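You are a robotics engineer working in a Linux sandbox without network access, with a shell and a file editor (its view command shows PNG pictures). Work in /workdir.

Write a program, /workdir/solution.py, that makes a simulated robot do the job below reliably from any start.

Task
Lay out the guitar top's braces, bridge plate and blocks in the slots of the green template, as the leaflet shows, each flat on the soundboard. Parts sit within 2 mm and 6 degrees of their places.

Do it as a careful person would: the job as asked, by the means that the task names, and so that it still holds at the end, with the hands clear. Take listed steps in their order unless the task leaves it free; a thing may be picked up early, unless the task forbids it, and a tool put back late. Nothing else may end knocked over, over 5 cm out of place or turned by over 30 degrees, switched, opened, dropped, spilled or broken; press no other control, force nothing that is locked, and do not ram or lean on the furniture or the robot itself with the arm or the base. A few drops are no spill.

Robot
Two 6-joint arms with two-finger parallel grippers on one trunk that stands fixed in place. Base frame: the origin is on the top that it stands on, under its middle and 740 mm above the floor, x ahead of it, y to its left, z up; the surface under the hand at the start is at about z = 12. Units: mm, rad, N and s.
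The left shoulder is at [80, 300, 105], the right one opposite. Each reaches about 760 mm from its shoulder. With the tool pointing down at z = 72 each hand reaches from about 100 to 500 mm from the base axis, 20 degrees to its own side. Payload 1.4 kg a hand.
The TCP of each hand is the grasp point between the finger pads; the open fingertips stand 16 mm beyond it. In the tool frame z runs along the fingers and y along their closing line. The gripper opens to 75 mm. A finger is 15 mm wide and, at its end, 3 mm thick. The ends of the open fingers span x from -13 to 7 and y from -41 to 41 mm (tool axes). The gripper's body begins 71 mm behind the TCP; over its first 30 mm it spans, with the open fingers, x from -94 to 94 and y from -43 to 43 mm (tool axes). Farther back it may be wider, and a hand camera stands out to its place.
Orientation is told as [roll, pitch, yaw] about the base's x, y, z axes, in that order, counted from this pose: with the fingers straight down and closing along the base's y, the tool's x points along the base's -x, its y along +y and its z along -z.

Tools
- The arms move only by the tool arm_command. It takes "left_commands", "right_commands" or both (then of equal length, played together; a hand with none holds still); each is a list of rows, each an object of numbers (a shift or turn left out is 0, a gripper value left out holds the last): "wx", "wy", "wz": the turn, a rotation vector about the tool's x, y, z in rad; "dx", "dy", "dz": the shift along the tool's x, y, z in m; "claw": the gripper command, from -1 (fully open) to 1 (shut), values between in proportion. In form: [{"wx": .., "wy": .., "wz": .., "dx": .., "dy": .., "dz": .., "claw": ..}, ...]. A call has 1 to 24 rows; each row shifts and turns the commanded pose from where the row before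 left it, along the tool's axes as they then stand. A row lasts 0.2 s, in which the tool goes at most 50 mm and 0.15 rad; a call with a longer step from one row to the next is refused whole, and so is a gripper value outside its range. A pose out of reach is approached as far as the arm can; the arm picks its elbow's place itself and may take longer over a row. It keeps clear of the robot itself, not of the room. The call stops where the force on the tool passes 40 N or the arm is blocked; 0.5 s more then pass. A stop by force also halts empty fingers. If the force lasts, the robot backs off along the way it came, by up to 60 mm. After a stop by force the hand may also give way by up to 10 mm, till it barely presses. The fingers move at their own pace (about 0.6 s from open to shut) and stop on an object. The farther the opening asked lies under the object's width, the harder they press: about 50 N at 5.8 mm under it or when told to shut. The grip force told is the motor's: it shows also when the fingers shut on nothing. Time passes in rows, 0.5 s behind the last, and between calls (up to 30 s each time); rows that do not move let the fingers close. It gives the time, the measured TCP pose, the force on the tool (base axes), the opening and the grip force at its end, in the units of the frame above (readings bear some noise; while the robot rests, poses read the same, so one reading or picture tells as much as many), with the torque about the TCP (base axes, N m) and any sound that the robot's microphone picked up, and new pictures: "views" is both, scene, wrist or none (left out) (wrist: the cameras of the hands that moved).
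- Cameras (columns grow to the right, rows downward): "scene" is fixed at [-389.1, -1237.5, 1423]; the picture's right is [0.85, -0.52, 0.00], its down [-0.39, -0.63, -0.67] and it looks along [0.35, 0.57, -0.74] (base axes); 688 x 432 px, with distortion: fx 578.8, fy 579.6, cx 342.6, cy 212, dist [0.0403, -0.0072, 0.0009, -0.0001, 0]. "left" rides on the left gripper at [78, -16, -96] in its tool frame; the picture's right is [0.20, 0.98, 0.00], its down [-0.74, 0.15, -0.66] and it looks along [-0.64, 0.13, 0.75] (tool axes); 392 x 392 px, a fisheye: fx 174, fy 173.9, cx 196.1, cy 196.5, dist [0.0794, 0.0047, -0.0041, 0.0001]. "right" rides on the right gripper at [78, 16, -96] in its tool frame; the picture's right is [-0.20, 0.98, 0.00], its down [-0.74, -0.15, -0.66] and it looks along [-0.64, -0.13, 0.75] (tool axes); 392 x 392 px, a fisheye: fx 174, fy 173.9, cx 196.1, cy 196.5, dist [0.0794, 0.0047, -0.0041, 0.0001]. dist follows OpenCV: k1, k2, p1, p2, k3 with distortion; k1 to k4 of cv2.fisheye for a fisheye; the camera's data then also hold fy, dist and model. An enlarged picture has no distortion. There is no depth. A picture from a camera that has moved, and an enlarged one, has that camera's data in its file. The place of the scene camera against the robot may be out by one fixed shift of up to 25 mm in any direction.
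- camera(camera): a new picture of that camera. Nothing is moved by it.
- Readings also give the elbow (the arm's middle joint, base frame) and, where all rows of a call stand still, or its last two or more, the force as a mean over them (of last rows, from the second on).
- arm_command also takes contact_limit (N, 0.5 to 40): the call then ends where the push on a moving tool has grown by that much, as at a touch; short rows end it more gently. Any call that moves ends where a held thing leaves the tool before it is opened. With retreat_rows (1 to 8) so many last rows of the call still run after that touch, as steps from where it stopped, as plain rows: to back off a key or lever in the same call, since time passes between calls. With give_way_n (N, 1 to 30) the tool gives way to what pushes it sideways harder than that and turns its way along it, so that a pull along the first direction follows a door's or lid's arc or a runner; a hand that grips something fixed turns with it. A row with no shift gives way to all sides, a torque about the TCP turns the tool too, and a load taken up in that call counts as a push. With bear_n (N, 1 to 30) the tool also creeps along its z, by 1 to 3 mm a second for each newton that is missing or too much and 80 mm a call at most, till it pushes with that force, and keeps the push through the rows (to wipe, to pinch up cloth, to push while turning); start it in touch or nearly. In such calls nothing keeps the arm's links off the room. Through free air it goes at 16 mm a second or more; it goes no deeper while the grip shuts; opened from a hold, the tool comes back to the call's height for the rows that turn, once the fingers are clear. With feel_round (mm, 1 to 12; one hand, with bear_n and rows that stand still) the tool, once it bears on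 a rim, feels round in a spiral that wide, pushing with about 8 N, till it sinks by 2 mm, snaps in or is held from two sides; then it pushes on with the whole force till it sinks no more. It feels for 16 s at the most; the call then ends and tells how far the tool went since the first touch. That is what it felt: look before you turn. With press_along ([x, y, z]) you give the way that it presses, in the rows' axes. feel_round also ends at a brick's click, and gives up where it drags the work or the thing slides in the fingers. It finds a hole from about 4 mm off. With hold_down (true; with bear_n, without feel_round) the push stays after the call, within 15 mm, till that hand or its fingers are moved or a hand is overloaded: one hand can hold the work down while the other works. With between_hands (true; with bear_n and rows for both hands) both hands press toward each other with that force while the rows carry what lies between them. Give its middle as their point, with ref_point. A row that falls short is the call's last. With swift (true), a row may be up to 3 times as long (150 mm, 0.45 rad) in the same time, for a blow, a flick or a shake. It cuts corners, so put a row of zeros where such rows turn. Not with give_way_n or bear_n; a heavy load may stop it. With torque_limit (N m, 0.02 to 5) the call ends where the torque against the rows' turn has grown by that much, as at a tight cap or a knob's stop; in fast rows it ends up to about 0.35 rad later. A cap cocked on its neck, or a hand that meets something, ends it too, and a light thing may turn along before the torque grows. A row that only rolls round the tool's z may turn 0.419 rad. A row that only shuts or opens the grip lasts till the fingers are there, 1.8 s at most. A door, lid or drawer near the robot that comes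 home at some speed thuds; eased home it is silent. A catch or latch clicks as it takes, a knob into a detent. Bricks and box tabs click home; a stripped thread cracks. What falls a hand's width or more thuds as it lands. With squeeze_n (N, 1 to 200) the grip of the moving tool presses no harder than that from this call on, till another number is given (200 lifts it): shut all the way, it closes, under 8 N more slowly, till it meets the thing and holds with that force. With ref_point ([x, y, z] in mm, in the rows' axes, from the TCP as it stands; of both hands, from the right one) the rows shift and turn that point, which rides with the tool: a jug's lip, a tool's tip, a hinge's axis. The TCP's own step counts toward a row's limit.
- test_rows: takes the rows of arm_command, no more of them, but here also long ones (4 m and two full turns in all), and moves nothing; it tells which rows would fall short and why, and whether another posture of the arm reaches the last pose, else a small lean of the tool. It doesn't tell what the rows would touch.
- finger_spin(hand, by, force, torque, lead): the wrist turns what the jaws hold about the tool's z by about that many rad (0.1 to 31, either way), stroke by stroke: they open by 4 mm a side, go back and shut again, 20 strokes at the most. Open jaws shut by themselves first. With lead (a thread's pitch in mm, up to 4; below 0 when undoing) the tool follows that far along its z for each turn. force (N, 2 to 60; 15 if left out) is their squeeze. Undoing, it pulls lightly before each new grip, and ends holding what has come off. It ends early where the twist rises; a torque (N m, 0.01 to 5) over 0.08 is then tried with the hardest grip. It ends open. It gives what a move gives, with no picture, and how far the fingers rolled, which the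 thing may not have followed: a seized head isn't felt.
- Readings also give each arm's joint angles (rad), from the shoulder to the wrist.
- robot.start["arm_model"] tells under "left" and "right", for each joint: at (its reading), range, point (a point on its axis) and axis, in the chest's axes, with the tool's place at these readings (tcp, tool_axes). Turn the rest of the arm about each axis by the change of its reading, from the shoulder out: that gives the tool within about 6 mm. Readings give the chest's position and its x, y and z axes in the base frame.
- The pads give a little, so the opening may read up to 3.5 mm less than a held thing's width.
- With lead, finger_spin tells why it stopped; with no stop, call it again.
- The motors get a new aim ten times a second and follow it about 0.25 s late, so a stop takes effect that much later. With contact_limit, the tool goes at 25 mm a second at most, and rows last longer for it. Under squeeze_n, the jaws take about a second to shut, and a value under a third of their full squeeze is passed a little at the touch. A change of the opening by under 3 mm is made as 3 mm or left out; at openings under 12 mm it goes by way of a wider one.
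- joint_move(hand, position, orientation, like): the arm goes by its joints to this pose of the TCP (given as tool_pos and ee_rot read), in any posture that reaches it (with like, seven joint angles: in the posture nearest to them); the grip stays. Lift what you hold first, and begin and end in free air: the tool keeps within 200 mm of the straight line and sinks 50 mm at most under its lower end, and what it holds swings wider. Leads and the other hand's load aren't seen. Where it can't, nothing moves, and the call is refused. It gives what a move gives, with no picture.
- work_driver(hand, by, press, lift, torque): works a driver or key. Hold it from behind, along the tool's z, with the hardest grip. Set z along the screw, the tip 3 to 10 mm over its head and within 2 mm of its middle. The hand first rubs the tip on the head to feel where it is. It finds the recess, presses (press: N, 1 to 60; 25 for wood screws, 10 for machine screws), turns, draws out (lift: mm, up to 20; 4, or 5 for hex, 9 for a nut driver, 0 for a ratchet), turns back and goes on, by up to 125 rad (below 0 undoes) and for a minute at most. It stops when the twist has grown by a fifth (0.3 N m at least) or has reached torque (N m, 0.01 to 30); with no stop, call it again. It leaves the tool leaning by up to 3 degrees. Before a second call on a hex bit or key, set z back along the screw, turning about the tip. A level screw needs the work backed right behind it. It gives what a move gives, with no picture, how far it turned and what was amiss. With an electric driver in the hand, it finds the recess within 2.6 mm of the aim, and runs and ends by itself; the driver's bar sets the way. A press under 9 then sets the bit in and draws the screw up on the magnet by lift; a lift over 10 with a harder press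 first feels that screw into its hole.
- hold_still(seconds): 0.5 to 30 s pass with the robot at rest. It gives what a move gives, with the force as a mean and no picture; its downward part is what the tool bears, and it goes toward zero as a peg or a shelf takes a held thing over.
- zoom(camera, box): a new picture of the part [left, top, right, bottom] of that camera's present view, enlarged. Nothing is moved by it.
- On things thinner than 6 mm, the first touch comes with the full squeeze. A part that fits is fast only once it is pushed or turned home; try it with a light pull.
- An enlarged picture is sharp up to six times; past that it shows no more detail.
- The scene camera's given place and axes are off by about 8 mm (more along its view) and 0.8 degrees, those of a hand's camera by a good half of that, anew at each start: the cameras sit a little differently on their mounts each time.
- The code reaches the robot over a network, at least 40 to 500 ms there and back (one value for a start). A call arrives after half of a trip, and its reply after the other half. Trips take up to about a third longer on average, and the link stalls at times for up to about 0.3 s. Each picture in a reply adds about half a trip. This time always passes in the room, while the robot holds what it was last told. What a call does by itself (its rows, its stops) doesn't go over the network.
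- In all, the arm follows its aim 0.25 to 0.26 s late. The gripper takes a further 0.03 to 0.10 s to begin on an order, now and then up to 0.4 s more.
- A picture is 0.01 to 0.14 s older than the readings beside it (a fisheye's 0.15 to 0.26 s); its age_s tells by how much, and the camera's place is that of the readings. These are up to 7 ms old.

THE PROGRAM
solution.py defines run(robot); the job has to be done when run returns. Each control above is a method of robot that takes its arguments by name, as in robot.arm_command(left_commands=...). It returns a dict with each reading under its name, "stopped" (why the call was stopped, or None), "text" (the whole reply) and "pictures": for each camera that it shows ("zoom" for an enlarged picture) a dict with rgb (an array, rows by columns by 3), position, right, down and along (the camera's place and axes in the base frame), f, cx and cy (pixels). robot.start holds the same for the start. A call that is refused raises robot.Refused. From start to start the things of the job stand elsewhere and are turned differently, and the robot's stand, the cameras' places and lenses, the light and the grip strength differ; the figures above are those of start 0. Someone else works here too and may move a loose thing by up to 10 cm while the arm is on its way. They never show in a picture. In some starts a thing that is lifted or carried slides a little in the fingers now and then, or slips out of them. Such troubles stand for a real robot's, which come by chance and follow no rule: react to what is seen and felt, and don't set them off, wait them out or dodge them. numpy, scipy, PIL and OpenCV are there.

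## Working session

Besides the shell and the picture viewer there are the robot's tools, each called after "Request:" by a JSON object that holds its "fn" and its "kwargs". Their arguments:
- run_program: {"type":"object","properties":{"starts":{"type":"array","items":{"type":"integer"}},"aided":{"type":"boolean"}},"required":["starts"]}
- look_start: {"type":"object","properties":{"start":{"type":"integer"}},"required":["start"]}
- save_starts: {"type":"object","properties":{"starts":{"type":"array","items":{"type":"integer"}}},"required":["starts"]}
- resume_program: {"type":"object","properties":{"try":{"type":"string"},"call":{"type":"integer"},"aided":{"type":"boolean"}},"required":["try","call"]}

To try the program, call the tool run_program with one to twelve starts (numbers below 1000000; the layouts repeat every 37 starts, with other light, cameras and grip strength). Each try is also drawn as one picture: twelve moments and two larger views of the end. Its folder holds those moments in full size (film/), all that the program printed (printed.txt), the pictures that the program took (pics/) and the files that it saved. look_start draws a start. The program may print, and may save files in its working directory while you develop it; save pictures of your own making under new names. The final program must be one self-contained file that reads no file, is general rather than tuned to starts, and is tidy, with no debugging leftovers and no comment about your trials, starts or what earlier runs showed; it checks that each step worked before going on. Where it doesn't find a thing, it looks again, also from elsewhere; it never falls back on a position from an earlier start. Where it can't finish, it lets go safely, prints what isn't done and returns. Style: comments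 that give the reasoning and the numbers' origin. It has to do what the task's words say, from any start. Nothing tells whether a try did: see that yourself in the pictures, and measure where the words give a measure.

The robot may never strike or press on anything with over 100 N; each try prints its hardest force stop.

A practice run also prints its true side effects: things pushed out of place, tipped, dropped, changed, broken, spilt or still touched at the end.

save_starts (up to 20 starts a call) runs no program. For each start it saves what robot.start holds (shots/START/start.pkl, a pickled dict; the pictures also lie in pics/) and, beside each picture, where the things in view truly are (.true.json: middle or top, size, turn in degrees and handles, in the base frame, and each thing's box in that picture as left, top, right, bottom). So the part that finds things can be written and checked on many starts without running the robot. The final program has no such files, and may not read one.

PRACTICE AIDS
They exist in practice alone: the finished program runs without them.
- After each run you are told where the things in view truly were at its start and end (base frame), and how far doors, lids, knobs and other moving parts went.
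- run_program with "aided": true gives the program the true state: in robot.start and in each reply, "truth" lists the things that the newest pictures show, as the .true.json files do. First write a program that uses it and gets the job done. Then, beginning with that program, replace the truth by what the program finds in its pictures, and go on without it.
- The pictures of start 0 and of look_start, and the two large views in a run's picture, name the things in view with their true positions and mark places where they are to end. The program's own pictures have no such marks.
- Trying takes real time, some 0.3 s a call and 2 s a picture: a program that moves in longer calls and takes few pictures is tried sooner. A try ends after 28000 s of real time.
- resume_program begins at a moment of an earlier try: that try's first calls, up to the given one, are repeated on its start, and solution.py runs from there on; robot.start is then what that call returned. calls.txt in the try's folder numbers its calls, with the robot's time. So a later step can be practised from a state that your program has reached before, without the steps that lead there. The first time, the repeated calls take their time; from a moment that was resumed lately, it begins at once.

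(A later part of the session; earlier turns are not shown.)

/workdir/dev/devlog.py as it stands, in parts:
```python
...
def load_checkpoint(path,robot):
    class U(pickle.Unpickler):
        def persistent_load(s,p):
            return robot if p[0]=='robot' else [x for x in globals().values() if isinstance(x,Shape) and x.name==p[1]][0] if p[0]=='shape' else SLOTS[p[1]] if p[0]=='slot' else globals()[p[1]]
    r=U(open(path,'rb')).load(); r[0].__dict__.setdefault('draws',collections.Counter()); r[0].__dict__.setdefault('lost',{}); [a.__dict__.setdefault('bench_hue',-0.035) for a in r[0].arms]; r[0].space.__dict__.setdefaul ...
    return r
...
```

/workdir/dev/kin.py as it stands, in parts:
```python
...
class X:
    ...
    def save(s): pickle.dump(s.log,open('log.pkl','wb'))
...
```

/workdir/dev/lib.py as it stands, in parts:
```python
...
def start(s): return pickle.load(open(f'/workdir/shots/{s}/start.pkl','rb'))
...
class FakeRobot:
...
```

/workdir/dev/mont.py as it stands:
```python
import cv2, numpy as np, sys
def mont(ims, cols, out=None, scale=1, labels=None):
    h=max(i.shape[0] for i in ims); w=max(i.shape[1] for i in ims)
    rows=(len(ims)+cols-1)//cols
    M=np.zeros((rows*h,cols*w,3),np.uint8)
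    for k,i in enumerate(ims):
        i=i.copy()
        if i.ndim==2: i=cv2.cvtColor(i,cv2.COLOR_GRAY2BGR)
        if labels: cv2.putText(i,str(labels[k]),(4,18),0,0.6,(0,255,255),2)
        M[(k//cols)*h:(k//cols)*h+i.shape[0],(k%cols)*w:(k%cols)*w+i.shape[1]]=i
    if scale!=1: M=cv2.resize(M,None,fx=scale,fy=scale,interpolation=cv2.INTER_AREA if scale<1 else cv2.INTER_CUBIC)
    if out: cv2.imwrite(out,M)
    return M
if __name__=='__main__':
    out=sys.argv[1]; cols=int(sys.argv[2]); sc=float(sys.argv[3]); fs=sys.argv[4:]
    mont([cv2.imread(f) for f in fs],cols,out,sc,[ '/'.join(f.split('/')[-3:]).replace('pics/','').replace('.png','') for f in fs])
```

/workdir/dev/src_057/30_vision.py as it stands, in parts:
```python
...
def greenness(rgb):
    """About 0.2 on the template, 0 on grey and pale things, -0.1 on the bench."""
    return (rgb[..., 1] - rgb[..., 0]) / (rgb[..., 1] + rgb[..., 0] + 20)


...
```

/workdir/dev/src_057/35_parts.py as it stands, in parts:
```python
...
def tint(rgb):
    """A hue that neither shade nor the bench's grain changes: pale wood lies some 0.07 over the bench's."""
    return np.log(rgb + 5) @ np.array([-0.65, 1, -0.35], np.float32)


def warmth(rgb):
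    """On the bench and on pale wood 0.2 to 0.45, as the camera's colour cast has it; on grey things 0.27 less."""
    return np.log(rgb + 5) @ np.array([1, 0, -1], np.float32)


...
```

View /workdir/view/a.png

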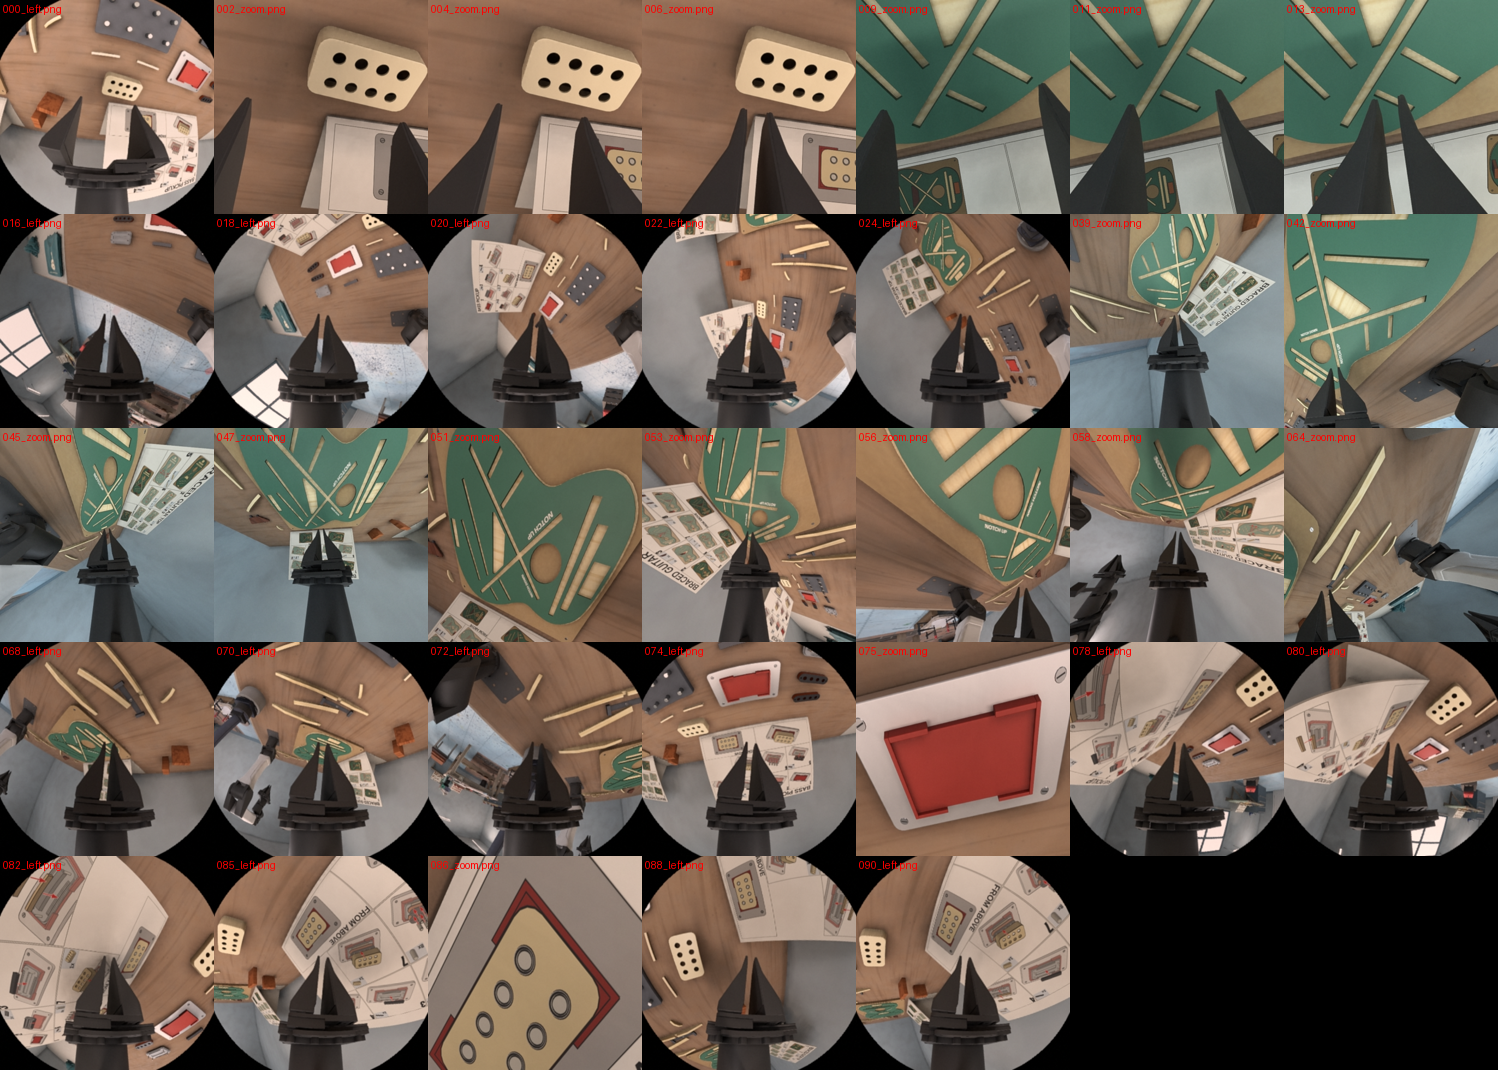

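```bash
cd /workdir/dev; sed -n 1,110p ../src/50_space.py; cat > t69.py <<'E'
from lib import *
d='/workdir/runs/057_start91'
cps=sorted(int(os.path.basename(c)[:-4]) for c in glob.glob(d+'/cp/*.pkl'))
j=load_checkpoint(f'{d}/cp/{cps[0]}.pkl',FakeRobot(None))[0]
print([(a.side,a.bench_hue,a.bench_warmth) for a in j.arms])
for name,pts in {'068_left':{'bench':(300,60),'bench2':(330,140),'brace':(150,88),'block':(330,203),'floor':(330,270)},'074_left':{'bench':(200,105),'paper':(250,250),'floor':(340,270),'floor2':(70,290)},'020_left':{'paper':(130,70),'bench':(250,50),'wall':(70,150)},'085_left':{'paper':(300,150),'bench':(100,50)}}.items():
    im=cv2.GaussianBlur(cv2.imread(f'{d}/my/{name}.png')[...,::-1].astype(np.float32),(0,0),1)
    for k,(x,y) in pts.items(): c=im[y,x]; print(name,k,c.round(),round(float(tint(c)),3),round(float(warmth(c)),2))
E
python t69.py
```

```text
# ----------------------------------------------------------------------------------------------
# Free space, and ways through it
# ----------------------------------------------------------------------------------------------

# Balls (tool x, y, z, radius) that cover the gripper with its camera, and a finger from its pad out.
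HAND_BALLS = np.array([(x, y, -72, 20) for x in (-78, -44, -10) for y in (-28, 0, 28)]
                      + [(-44, 0, -110, 45), (-44, 0, -166, 50)]
                      + [(45, 0, -100, 20), (84, 14, -104, 22), (84, -14, -104, 22)])
FINGER_BALLS = np.array([(x, radius, z, radius)
                         for z, back, radius in ((14.4, -3.5, 1.6), (8, -10, 2.2), (0, -18, 3),
                                                 (-14, -33, 4.2), (-28, -55, 7.5), (-45, -80, 11))
                         for x in np.linspace(back, FINGERTIP_X[1] - radius, 3)])
SHUT_FINGERS = np.array([(x, y * side, z)  # points on their last 20 mm
                         for back, y, z in np.linspace((FINGERTIP_X[0], 3, FINGERTIP_Z), (-25, 6.3, -4), 11)
                         for x in np.linspace(back, FINGERTIP_X[1], 5) for side in (-1, 1)])
WRIST_MOTOR = np.array([55.0, 0.0, -66.0])  # its middle, in the frame of the forearm's end


def hand_balls(opening):
    """All balls of a hand; an array of openings gives a stack of them."""
    sides = np.repeat([0, 1, -1], [len(HAND_BALLS), len(FINGER_BALLS), len(FINGER_BALLS)])
    return (np.vstack([HAND_BALLS, FINGER_BALLS, FINGER_BALLS * [1, -1, 1, 1]])
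            + np.multiply.outer(opening, np.outer(sides, (0, 0.5, 0, 0))))


def ground_mask(view, doubt=0.0):
    """The pixels that show the bench, the template, or something small with bench all round it.

    Those within `doubt` (rad) of anything else are left out.
    """
    rgb, clear = cv2.GaussianBlur(view.rgb, (0, 0), 0.8), view.clear_pixels(3)
    warm = warmth(np.maximum(rgb, rgb[..., [1, 1, 2]])) > view.bench_warmth - 0.14  # half way to wall, floor and paper
    mask = ((warm | (greenness(rgb) > 0.08) & (rgb[..., 1] > rgb[..., 2])) & clear).astype(np.uint8)
    outlines = cv2.findContours(cv2.erode(mask, None, iterations=2), cv2.RETR_EXTERNAL, cv2.CHAIN_APPROX_SIMPLE)[0]
    # Drawings on the leaflets have these colours too, but make small patches.
    large = [outline for outline in outlines if cv2.contourArea(outline) > 0.08 * mask.size]
    mask = cv2.dilate(cv2.drawContours(np.zeros_like(mask), large, -1, 1, cv2.FILLED), None, iterations=2) > 0
    return mask & (distance_transform_edt(mask | ~clear) > doubt * view.focal[0])


class Space:
    """What the arms must keep clear of: the robot, the parts, and all that was not seen to be free.

    A line of sight that ends on the bench runs through free air, and nothing hangs over the bench.
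    So each cell of a plan keeps the lowest height at which such a line has crossed it.
    """

    CELL, LAYER = 10.0, 20.0
    CORNER = np.array([-300.0, -1150.0, 0.0])
    FOLD_RADIUS, FOLD_HEIGHT = 265.0, 240.0  # the room round and over its foot that a folded arm takes
    LEAFLET_WIDTH, LEAFLET_SLOPE = 420.0, 2.75  # it leans back by 25 degrees; this slope allows for 20

    def __init__(self, arms):
        self.arms, self.parts = arms, []
        self.template_pose = None
        self.cells = self.CORNER + self.CELL * np.stack([*np.mgrid[:126, :231], np.zeros((126, 231))], -1)
        self.levels = np.arange(0, 641, self.LAYER)
        self.bare = np.zeros(self.cells.shape[:2], bool)  # cells seen to be empty bench
        self.flat = self.bare.copy()  # cells round a part that was found, where at most its stand is
        self.random = np.random.default_rng(0)
        self.forget()

    def forget(self):
        self.free_from = np.full(self.bare.shape, np.inf)
        for arm in self.arms:
            self.free_from[norm(self.cells - arm.linkage.foot) < self.FOLD_RADIUS] = self.FOLD_HEIGHT
        # The robot's base has its own model, and behind it there is only the open room.
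        self.free_from[(self.distance_to_base(self.cells) < 40) | (self.cells[..., 0] < 0)] = 0

    def carve(self, view, doubt=0.0):
        mask = ground_mask(view, doubt).astype(np.float32)
        for z in self.levels[self.levels < view.eye[2] - 30]:
            points = self.cells + z * UP
            steep = norm(points - view.eye) < 2.6 * (view.eye[2] - z)  # flat lines magnify any error
            self.free_from[(self.free_from > z) & steep & (sample(mask, view.project(points)) > 0.9)] = z

    def allow_for_leaflet(self, tops):
        """Look for the leaflet's footprint beside the work board. It leans away, which leaves room over its foot."""
        x, y, _ = np.moveaxis(place(inverse(self.template_pose), self.cells), -1, 0)
        strip = (abs(x) < 450) & (abs(abs(y) - BOARD[1][1] - 65) < 65)
        x, y, unseen = x[strip], y[strip], tops[strip] > 0

        def footprint(side, middle, foot, margin=0):
            return (abs(x - middle) < self.LEAFLET_WIDTH / 2 + margin) & (side * y > foot - margin)

        side, middle, foot = max(itertools.product((-1, 1), range(-150, 200, 5), range(160, 240, 4)),
                                 key=lambda guess: (unseen[footprint(*guess)] - 0.3).sum())
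        inside = footprint(side, middle, foot, 15)
        if unseen[inside].mean() > 0.3 > unseen[(side * y > foot) & ~inside].mean():  # a wall would go on at its sides
            covered = footprint(side, middle, foot, 5) | inside & unseen
            tops[strip] = np.where(covered, (side * y - foot + 12) * self.LEAFLET_SLOPE, tops[strip])

    def refresh(self, template_pose=None):
        """Work out, from what has been seen, the distances from tall things and the heights of low ones."""
        self.template_pose = template_pose
        tops = np.where(self.free_from > 40, self.free_from, 0)
        heights = np.select([self.bare, self.flat], [0, STAND_HEIGHT], LOW_THINGS)
        if template_pose is not None:
            board = self.distance_to_board(self.cells)
            heights[board < 15], tops[board < 0] = TEMPLATE_HEIGHT, 0
            self.allow_for_leaflet(tops)
        self.heights = cv2.dilate(heights, None, iterations=2)  # the highest within the radius of a hand's ball
        free = self.levels >= tops[..., None]
        self.distances = distance_transform_edt(free, (self.CELL, self.CELL, self.LAYER)) - self.CELL / 2

    def look_up(self, plan, points):
        index = (points - self.CORNER) / (self.CELL, self.CELL, self.LAYER)
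        return map_coordinates(plan, np.moveaxis(index, -1, 0)[:plan.ndim], order=1, mode="nearest")
[('left', np.float32(-0.05210626), np.float32(0.19939613)), ('right', np.float32(-0.032074064), np.float32(0.30270052))]
068_left bench [128.  94.  75.] -0.112 0.51
068_left bench2 [145. 108.  82.] -0.097 0.54
068_left brace [107.  79.  61.] -0.104 0.52
068_left block [113.  58.  32.] -0.229 1.15
068_left floor [125. 118. 114.] -0.023 0.09
074_left bench [154. 137. 128.] -0.054 0.18
074_left paper [164. 107.  95.] -0.224 0.53
074_left floor [132. 125. 121.] -0.022 0.09
074_left floor2 [134. 128. 124.] -0.015 0.07
020_left paper [149. 119. 108.] -0.103 0.31
020_left bench [158. 119.  93.] -0.091 0.51
020_left wall [131. 125. 122.] -0.023 0.07
085_left paper [174. 153. 139.] -0.049 0.22
085_left bench [150. 111.  86.] -0.104 0.54
```

```bash
cd /workdir
ls shots | tr '\n' ' '; grep -n "greenness\|tint(\|warmth(\|redness(\|bleached(\|bench_hue" src/* | cut -c1-175; sed -n '/^def greenness/,/^$/p' src/30_vision.py
```

```text
0 1 10 11 12 13 14 15 16 17 18 19 2 20 21 22 23 24 25 26 27 28 29 3 30 31 32 33 34 35 36 37 38 39 4 5 6 7 8 9 src/30_vision.py:52:def greenness(rgb):
src/30_vision.py:76:        self.bench_hue, self.bench_warmth = arm.bench_hue, arm.bench_warmth
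src/30_vision.py:326:        return slope, (greenness(inner) > 0.06) & (greenness(outer) < greenness(inner) - 0.05) & (slope > 1.5)
src/30_vision.py:335:        green = np.clip(10 * (greenness(view.rgb) - blue / 2) - 0.3, -1, 1) * view.clear_pixels(10)
src/35_parts.py:7:def tint(rgb):
src/35_parts.py:12:def warmth(rgb):
src/35_parts.py:17:def redness(rgb):
src/35_parts.py:19:    return warmth(rgb) / 5 - tint(rgb)
src/35_parts.py:22:def bleached(rgb, share=0.85):
src/35_parts.py:27:def bench_hued(rgb):
src/35_parts.py:28:    return abs(tint(rgb) + 0.035) < 0.055
src/35_parts.py:34:    hue, warm, clear = tint(rgb), warmth(rgb), view.clear_pixels(2)
src/35_parts.py:35:    bench = clear & (warm > view.bench_warmth - 0.14) & bench_hued(rgb)
src/35_parts.py:36:    usual_hue, usual_warmth = view.bench_hue, view.bench_warmth
src/35_parts.py:39:    hue, grey = hue - usual_hue, (warm < usual_warmth - 0.17) & ~bleached(rgb)
src/35_parts.py:40:    pale = np.clip((hue - 0.02) / 0.03, 0, 1) * ~grey * (greenness(rgb) < 0.05)
src/35_parts.py:61:            return slope, (redness(inner) > 0.14) & (redness(inner) - redness(outer) > 0.06)
src/35_parts.py:62:        step = tint(inner) - tint(outer)
src/35_parts.py:64:        slope = np.hypot(slope, 15 * (145 - np.maximum(inner, outer)[..., 1]).clip(0) * slope_of(tint(profiles)))
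src/35_parts.py:65:        wooden = (abs(tint(inner) - 0.05) < 0.085) & ((warmth(inner) > 0.03) | bleached(inner)) & (slope > 0.6)
src/35_parts.py:66:        apart = (step > 0.025) | (step < -0.08) | (warmth(inner) - warmth(outer) > 0.12)
src/35_parts.py:202:            looks = gaussian_filter1d(np.c_[np.log(rgb[:, 1] + 5), 3 * tint(rgb)], 2, axis=0)
src/40_arm.py:27:        self.bench_hue, self.bench_warmth = -0.04, 0.3  # the bench's colour as its camera shows it
src/50_space.py:34:    warm = warmth(np.maximum(rgb, rgb[..., [1, 1, 2]])) > view.bench_warmth - 0.14  # half way to wall, floor and paper
src/50_space.py:35:    mask = ((warm | (greenness(rgb) > 0.08) & (rgb[..., 1] > rgb[..., 2])) & clear).astype(np.uint8)
src/60_survey.py:101:        bench = colours[bench_hued(colours)]
src/60_survey.py:103:            arm.bench_hue, arm.bench_warmth = np.median(tint(bench)), np.median(warmth(bench))
src/60_survey.py:121:        for view in [scene, *sorted((view for _, view in sweep), key=lambda v: -(greenness(v.rgb) > 0.15).sum())[:3]]:
src/60_survey.py:197:                masks["pale"][board] *= brighter | bleached(view.rgb, 0.93)[board]
def greenness(rgb):
    """About 0.2 on the template, 0 on grey and pale things, -0.1 on the bench."""
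    return (rgb[..., 1] - rgb[..., 0]) / (rgb[..., 1] + rgb[..., 0] + 20)
```

Request:
{"fn": "save_starts", "kwargs": {"starts": [1000,1001,1002,1003,1004,1005,1006,1007,1008,1009,1010,1011,1012,1013,1014,1015,1016,1017,1018,91]}}

```text
shots/1000: start.pkl, pics/000_scene.true.json, pics/000_right.true.json, pics/000_left.true.json
shots/1001: start.pkl, pics/000_scene.true.json, pics/000_right.true.json, pics/000_left.true.json
shots/1002: start.pkl, pics/000_scene.true.json, pics/000_right.true.json, pics/000_left.true.json
shots/1003: start.pkl, pics/000_scene.true.json, pics/000_right.true.json, pics/000_left.true.json
shots/1004: start.pkl, pics/000_scene.true.json, pics/000_right.true.json, pics/000_left.true.json
shots/1005: start.pkl, pics/000_scene.true.json, pics/000_right.true.json, pics/000_left.true.json
shots/1006: start.pkl, pics/000_scene.true.json, pics/000_right.true.json, pics/000_left.true.json
shots/1007: start.pkl, pics/000_scene.true.json, pics/000_right.true.json, pics/000_left.true.json
shots/1008: start.pkl, pics/000_scene.true.json, pics/000_right.true.json, pics/000_left.true.json
shots/1009: start.pkl, pics/000_scene.true.json, pics/000_right.true.json, pics/000_left.true.json
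shots/1010: start.pkl, pics/000_scene.true.json, pics/000_right.true.json, pics/000_left.true.json
shots/1011: start.pkl, pics/000_scene.true.json, pics/000_right.true.json, pics/000_left.true.json
shots/1012: start.pkl, pics/000_scene.true.json, pics/000_right.true.json, pics/000_left.true.json
shots/1013: start.pkl, pics/000_scene.true.json, pics/000_right.true.json, pics/000_left.true.json
shots/1014: start.pkl, pics/000_scene.true.json, pics/000_right.true.json, pics/000_left.true.json
shots/1015: start.pkl, pics/000_scene.true.json, pics/000_right.true.json, pics/000_left.true.json
shots/1016: start.pkl, pics/000_scene.true.json, pics/000_right.true.json, pics/000_left.true.json
shots/1017: start.pkl, pics/000_scene.true.json, pics/000_right.true.json, pics/000_left.true.json
shots/1018: start.pkl, pics/000_scene.true.json, pics/000_right.true.json, pics/000_left.true.json
shots/91: start.pkl, pics/000_scene.true.json, pics/000_right.true.json, pics/000_left.true.json
```

Request:
{"fn": "save_starts", "kwargs": {"starts": [1019,1020,1021,1022,1023,1024,1025,1026,1027,1028,1029,1030,1031,1032,1033,1034,1035,1036,1037,1038]}}

```text
shots/1019: start.pkl, pics/000_scene.true.json, pics/000_right.true.json, pics/000_left.true.json
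shots/1020: start.pkl, pics/000_scene.true.json, pics/000_right.true.json, pics/000_left.true.json
shots/1021: start.pkl, pics/000_scene.true.json, pics/000_right.true.json, pics/000_left.true.json
shots/1022: start.pkl, pics/000_scene.true.json, pics/000_right.true.json, pics/000_left.true.json
shots/1023: start.pkl, pics/000_scene.true.json, pics/000_right.true.json, pics/000_left.true.json
shots/1024: start.pkl, pics/000_scene.true.json, pics/000_right.true.json, pics/000_left.true.json
shots/1025: start.pkl, pics/000_scene.true.json, pics/000_right.true.json, pics/000_left.true.json
shots/1026: start.pkl, pics/000_scene.true.json, pics/000_right.true.json, pics/000_left.true.json
shots/1027: start.pkl, pics/000_scene.true.json, pics/000_right.true.json, pics/000_left.true.json
shots/1028: start.pkl, pics/000_scene.true.json, pics/000_right.true.json, pics/000_left.true.json
shots/1029: start.pkl, pics/000_scene.true.json, pics/000_right.true.json, pics/000_left.true.json
shots/1030: start.pkl, pics/000_scene.true.json, pics/000_right.true.json, pics/000_left.true.json
shots/1031: start.pkl, pics/000_scene.true.json, pics/000_right.true.json, pics/000_left.true.json
shots/1032: start.pkl, pics/000_scene.true.json, pics/000_right.true.json, pics/000_left.true.json
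shots/1033: start.pkl, pics/000_scene.true.json, pics/000_right.true.json, pics/000_left.true.json
shots/1034: start.pkl, pics/000_scene.true.json, pics/000_right.true.json, pics/000_left.true.json
shots/1035: start.pkl, pics/000_scene.true.json, pics/000_right.true.json, pics/000_left.true.json
shots/1036: start.pkl, pics/000_scene.true.json, pics/000_right.true.json, pics/000_left.true.json
shots/1037: start.pkl, pics/000_scene.true.json, pics/000_right.true.json, pics/000_left.true.json
shots/1038: start.pkl, pics/000_scene.true.json, pics/000_right.true.json, pics/000_left.true.json
```

Request:
{"fn": "save_starts", "kwargs": {"starts": [1039,1040,1041,1042,1043,1044,1045,1046,1047,1048,1049,1050,1051,1052,1053,1054,1055,1056,1057,1058]}}

```text
shots/1039: start.pkl, pics/000_scene.true.json, pics/000_right.true.json, pics/000_left.true.json
shots/1040: start.pkl, pics/000_scene.true.json, pics/000_right.true.json, pics/000_left.true.json
shots/1041: start.pkl, pics/000_scene.true.json, pics/000_right.true.json, pics/000_left.true.json
shots/1042: start.pkl, pics/000_scene.true.json, pics/000_right.true.json, pics/000_left.true.json
shots/1043: start.pkl, pics/000_scene.true.json, pics/000_right.true.json, pics/000_left.true.json
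shots/1044: start.pkl, pics/000_scene.true.json, pics/000_right.true.json, pics/000_left.true.json
shots/1045: start.pkl, pics/000_scene.true.json, pics/000_right.true.json, pics/000_left.true.json
shots/1046: start.pkl, pics/000_scene.true.json, pics/000_right.true.json, pics/000_left.true.json
shots/1047: start.pkl, pics/000_scene.true.json, pics/000_right.true.json, pics/000_left.true.json
shots/1048: start.pkl, pics/000_scene.true.json, pics/000_right.true.json, pics/000_left.true.json
shots/1049: start.pkl, pics/000_scene.true.json, pics/000_right.true.json, pics/000_left.true.json
shots/1050: start.pkl, pics/000_scene.true.json, pics/000_right.true.json, pics/000_left.true.json
shots/1051: start.pkl, pics/000_scene.true.json, pics/000_right.true.json, pics/000_left.true.json
shots/1052: start.pkl, pics/000_scene.true.json, pics/000_right.true.json, pics/000_left.true.json
shots/1053: start.pkl, pics/000_scene.true.json, pics/000_right.true.json, pics/000_left.true.json
shots/1054: start.pkl, pics/000_scene.true.json, pics/000_right.true.json, pics/000_left.true.json
shots/1055: start.pkl, pics/000_scene.true.json, pics/000_right.true.json, pics/000_left.true.json
shots/1056: start.pkl, pics/000_scene.true.json, pics/000_right.true.json, pics/000_left.true.json
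shots/1057: start.pkl, pics/000_scene.true.json, pics/000_right.true.json, pics/000_left.true.json
shots/1058: start.pkl, pics/000_scene.true.json, pics/000_right.true.json, pics/000_left.true.json
```

Request:
{"fn": "save_starts", "kwargs": {"starts": [1059,1060,1061,1062,1063,1064,1065,1066,1067,1068,1069,1070,1071,1072,1073,1074,1075,1076,1077,1078]}}

```text
shots/1059: start.pkl, pics/000_scene.true.json, pics/000_right.true.json, pics/000_left.true.json
shots/1060: start.pkl, pics/000_scene.true.json, pics/000_right.true.json, pics/000_left.true.json
shots/1061: start.pkl, pics/000_scene.true.json, pics/000_right.true.json, pics/000_left.true.json
shots/1062: start.pkl, pics/000_scene.true.json, pics/000_right.true.json, pics/000_left.true.json
shots/1063: start.pkl, pics/000_scene.true.json, pics/000_right.true.json, pics/000_left.true.json
shots/1064: start.pkl, pics/000_scene.true.json, pics/000_right.true.json, pics/000_left.true.json
shots/1065: start.pkl, pics/000_scene.true.json, pics/000_right.true.json, pics/000_left.true.json
shots/1066: start.pkl, pics/000_scene.true.json, pics/000_right.true.json, pics/000_left.true.json
shots/1067: start.pkl, pics/000_scene.true.json, pics/000_right.true.json, pics/000_left.true.json
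shots/1068: start.pkl, pics/000_scene.true.json, pics/000_right.true.json, pics/000_left.true.json
shots/1069: start.pkl, pics/000_scene.true.json, pics/000_right.true.json, pics/000_left.true.json
shots/1070: start.pkl, pics/000_scene.true.json, pics/000_right.true.json, pics/000_left.true.json
shots/1071: start.pkl, pics/000_scene.true.json, pics/000_right.true.json, pics/000_left.true.json
shots/1072: start.pkl, pics/000_scene.true.json, pics/000_right.true.json, pics/000_left.true.json
shots/1073: start.pkl, pics/000_scene.true.json, pics/000_right.true.json, pics/000_left.true.json
shots/1074: start.pkl, pics/000_scene.true.json, pics/000_right.true.json, pics/000_left.true.json
shots/1075: start.pkl, pics/000_scene.true.json, pics/000_right.true.json, pics/000_left.true.json
shots/1076: start.pkl, pics/000_scene.true.json, pics/000_right.true.json, pics/000_left.true.json
shots/1077: start.pkl, pics/000_scene.true.json, pics/000_right.true.json, pics/000_left.true.json
shots/1078: start.pkl, pics/000_scene.true.json, pics/000_right.true.json, pics/000_left.true.json
```

Request:
{"fn": "save_starts", "kwargs": {"starts": [1079,1080,1081,1082,1083,1084,1085,1086,1087,1088,1089,1090,1091,1092,1093,1094,1095,1096,1097,1098]}}

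```text
shots/1079: start.pkl, pics/000_scene.true.json, pics/000_right.true.json, pics/000_left.true.json
shots/1080: start.pkl, pics/000_scene.true.json, pics/000_right.true.json, pics/000_left.true.json
shots/1081: start.pkl, pics/000_scene.true.json, pics/000_right.true.json, pics/000_left.true.json
shots/1082: start.pkl, pics/000_scene.true.json, pics/000_right.true.json, pics/000_left.true.json
shots/1083: start.pkl, pics/000_scene.true.json, pics/000_right.true.json, pics/000_left.true.json
shots/1084: start.pkl, pics/000_scene.true.json, pics/000_right.true.json, pics/000_left.true.json
shots/1085: start.pkl, pics/000_scene.true.json, pics/000_right.true.json, pics/000_left.true.json
shots/1086: start.pkl, pics/000_scene.true.json, pics/000_right.true.json, pics/000_left.true.json
shots/1087: start.pkl, pics/000_scene.true.json, pics/000_right.true.json, pics/000_left.true.json
shots/1088: start.pkl, pics/000_scene.true.json, pics/000_right.true.json, pics/000_left.true.json
shots/1089: start.pkl, pics/000_scene.true.json, pics/000_right.true.json, pics/000_left.true.json
shots/1090: start.pkl, pics/000_scene.true.json, pics/000_right.true.json, pics/000_left.true.json
shots/1091: start.pkl, pics/000_scene.true.json, pics/000_right.true.json, pics/000_left.true.json
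shots/1092: start.pkl, pics/000_scene.true.json, pics/000_right.true.json, pics/000_left.true.json
shots/1093: start.pkl, pics/000_scene.true.json, pics/000_right.true.json, pics/000_left.true.json
shots/1094: start.pkl, pics/000_scene.true.json, pics/000_right.true.json, pics/000_left.true.json
shots/1095: start.pkl, pics/000_scene.true.json, pics/000_right.true.json, pics/000_left.true.json
shots/1096: start.pkl, pics/000_scene.true.json, pics/000_right.true.json, pics/000_left.true.json
shots/1097: start.pkl, pics/000_scene.true.json, pics/000_right.true.json, pics/000_left.true.json
shots/1098: start.pkl, pics/000_scene.true.json, pics/000_right.true.json, pics/000_left.true.json
```

```bash
cd /workdir/dev; cat > t70.py <<'E'
from lib import *
rows=[]
for s in sorted(map(int,os.listdir('/workdir/shots'))):
    st=start(s)
    for side in ('left','right'):
        rgb=cv2.GaussianBlur(st['pictures'][side]['rgb'].astype(np.float32),(0,0),1)
        px=rgb[10:190,90:300].reshape(-1,3); w=warmth(px); ok=(greenness(px)<0.0)&(px[:,1]>40)
        h=tint(px[ok]); w=w[ok]
        H,a,b=np.histogram2d(h,w,(np.arange(-.2,.1,.005),np.arange(0.1,.8,.015))); H=cv2.GaussianBlur(H,(0,0),1.5); i,k=np.unravel_index(H.argmax(),H.shape)
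        m=(abs(h-a[i])<.015)&(abs(w-b[k])<.05)
        g=rgb[300:370,180:210].reshape(-1,3).mean(0)
        rows.append((s,side=='right',np.median(h[m]),np.median(w[m]),np.median(px[ok][m][:,1]),ok.mean(),m.sum()/len(px),tint(g),warmth(g),g[1]))
R=np.array(rows); np.save('casts.npy',R); np.set_printoptions(precision=3)
G=R[R[:,5]>0.8]; print(len(R),len(G))
for c,n in ((2,'hue'),(3,'warm'),(4,'green'),(7,'grip hue'),(8,'grip warm'),(9,'grip G')): print(n,np.percentile(G[:,c],[0,1,5,25,50,75,95,99,100]))
print('corr',np.corrcoef(G[:,[2,3,7,8]].T).round(2))
for c in (2,3,4):
    o=np.argsort(G[:,c]); print(G[np.r_[o[:3],o[-3:]]][:,:5])
E
python t70.py
```

```text
280 105
hue [-0.097 -0.083 -0.07  -0.057 -0.044 -0.032 -0.02  -0.     0.012]
warm [0.103 0.12  0.228 0.308 0.354 0.387 0.457 0.498 0.529]
green [ 77.783  95.21  105.705 124.953 135.653 146.204 173.554 194.563 196.785]
grip hue [-0.049 -0.026 -0.014  0.002  0.011  0.023  0.046  0.064  0.072]
grip warm [-0.28  -0.261 -0.162 -0.085 -0.038  0.002  0.049  0.106  0.134]
grip G [27.036 36.076 39.91  47.315 54.311 58.62  73.225 80.58  97.053]
corr [[ 1.   -0.56  0.96 -0.57]
 [-0.56  1.   -0.61  0.92]
 [ 0.96 -0.61  1.   -0.66]
 [-0.57  0.92 -0.66  1.  ]]
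[[  91.       0.      -0.097    0.499  129.977]
 [1065.       0.      -0.083    0.529  140.817]
 [1089.       0.      -0.073    0.469  138.215]
 [1062.       1.      -0.01     0.118  151.482]
 [1054.       1.       0.       0.147  130.457]
 [1079.       1.       0.012    0.103  136.619]]
[[1079.       1.       0.012    0.103  136.619]
 [1062.       1.      -0.01     0.118  151.482]
 [1054.       1.       0.       0.147  130.457]
 [1041.       0.      -0.043    0.471  132.157]
 [  91.       0.      -0.097    0.499  129.977]
 [1065.       0.      -0.083    0.529  140.817]]
[[   4.       0.      -0.02     0.228   77.783]
 [1041.       1.      -0.031    0.302   94.868]
 [   5.       1.      -0.062    0.372  103.416]
 [1093.       1.      -0.034    0.298  175.917]
 [1008.       0.      -0.029    0.31   195.34 ]
 [  18.       1.      -0.021    0.243  196.785]]
```

```bash
cd /workdir && ls && wc -l src/*
```

```text
build.py
dev
pics
runs
shots
solution.py
src
start0
view
   199 src/10_geometry.py
   155 src/20_kit.py
   357 src/30_vision.py
   205 src/35_parts.py
   269 src/40_arm.py
   233 src/50_space.py
    68 src/55_grasps.py
   384 src/60_survey.py
   370 src/70_handling.py
   343 src/80_job.py
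  2583 total
```

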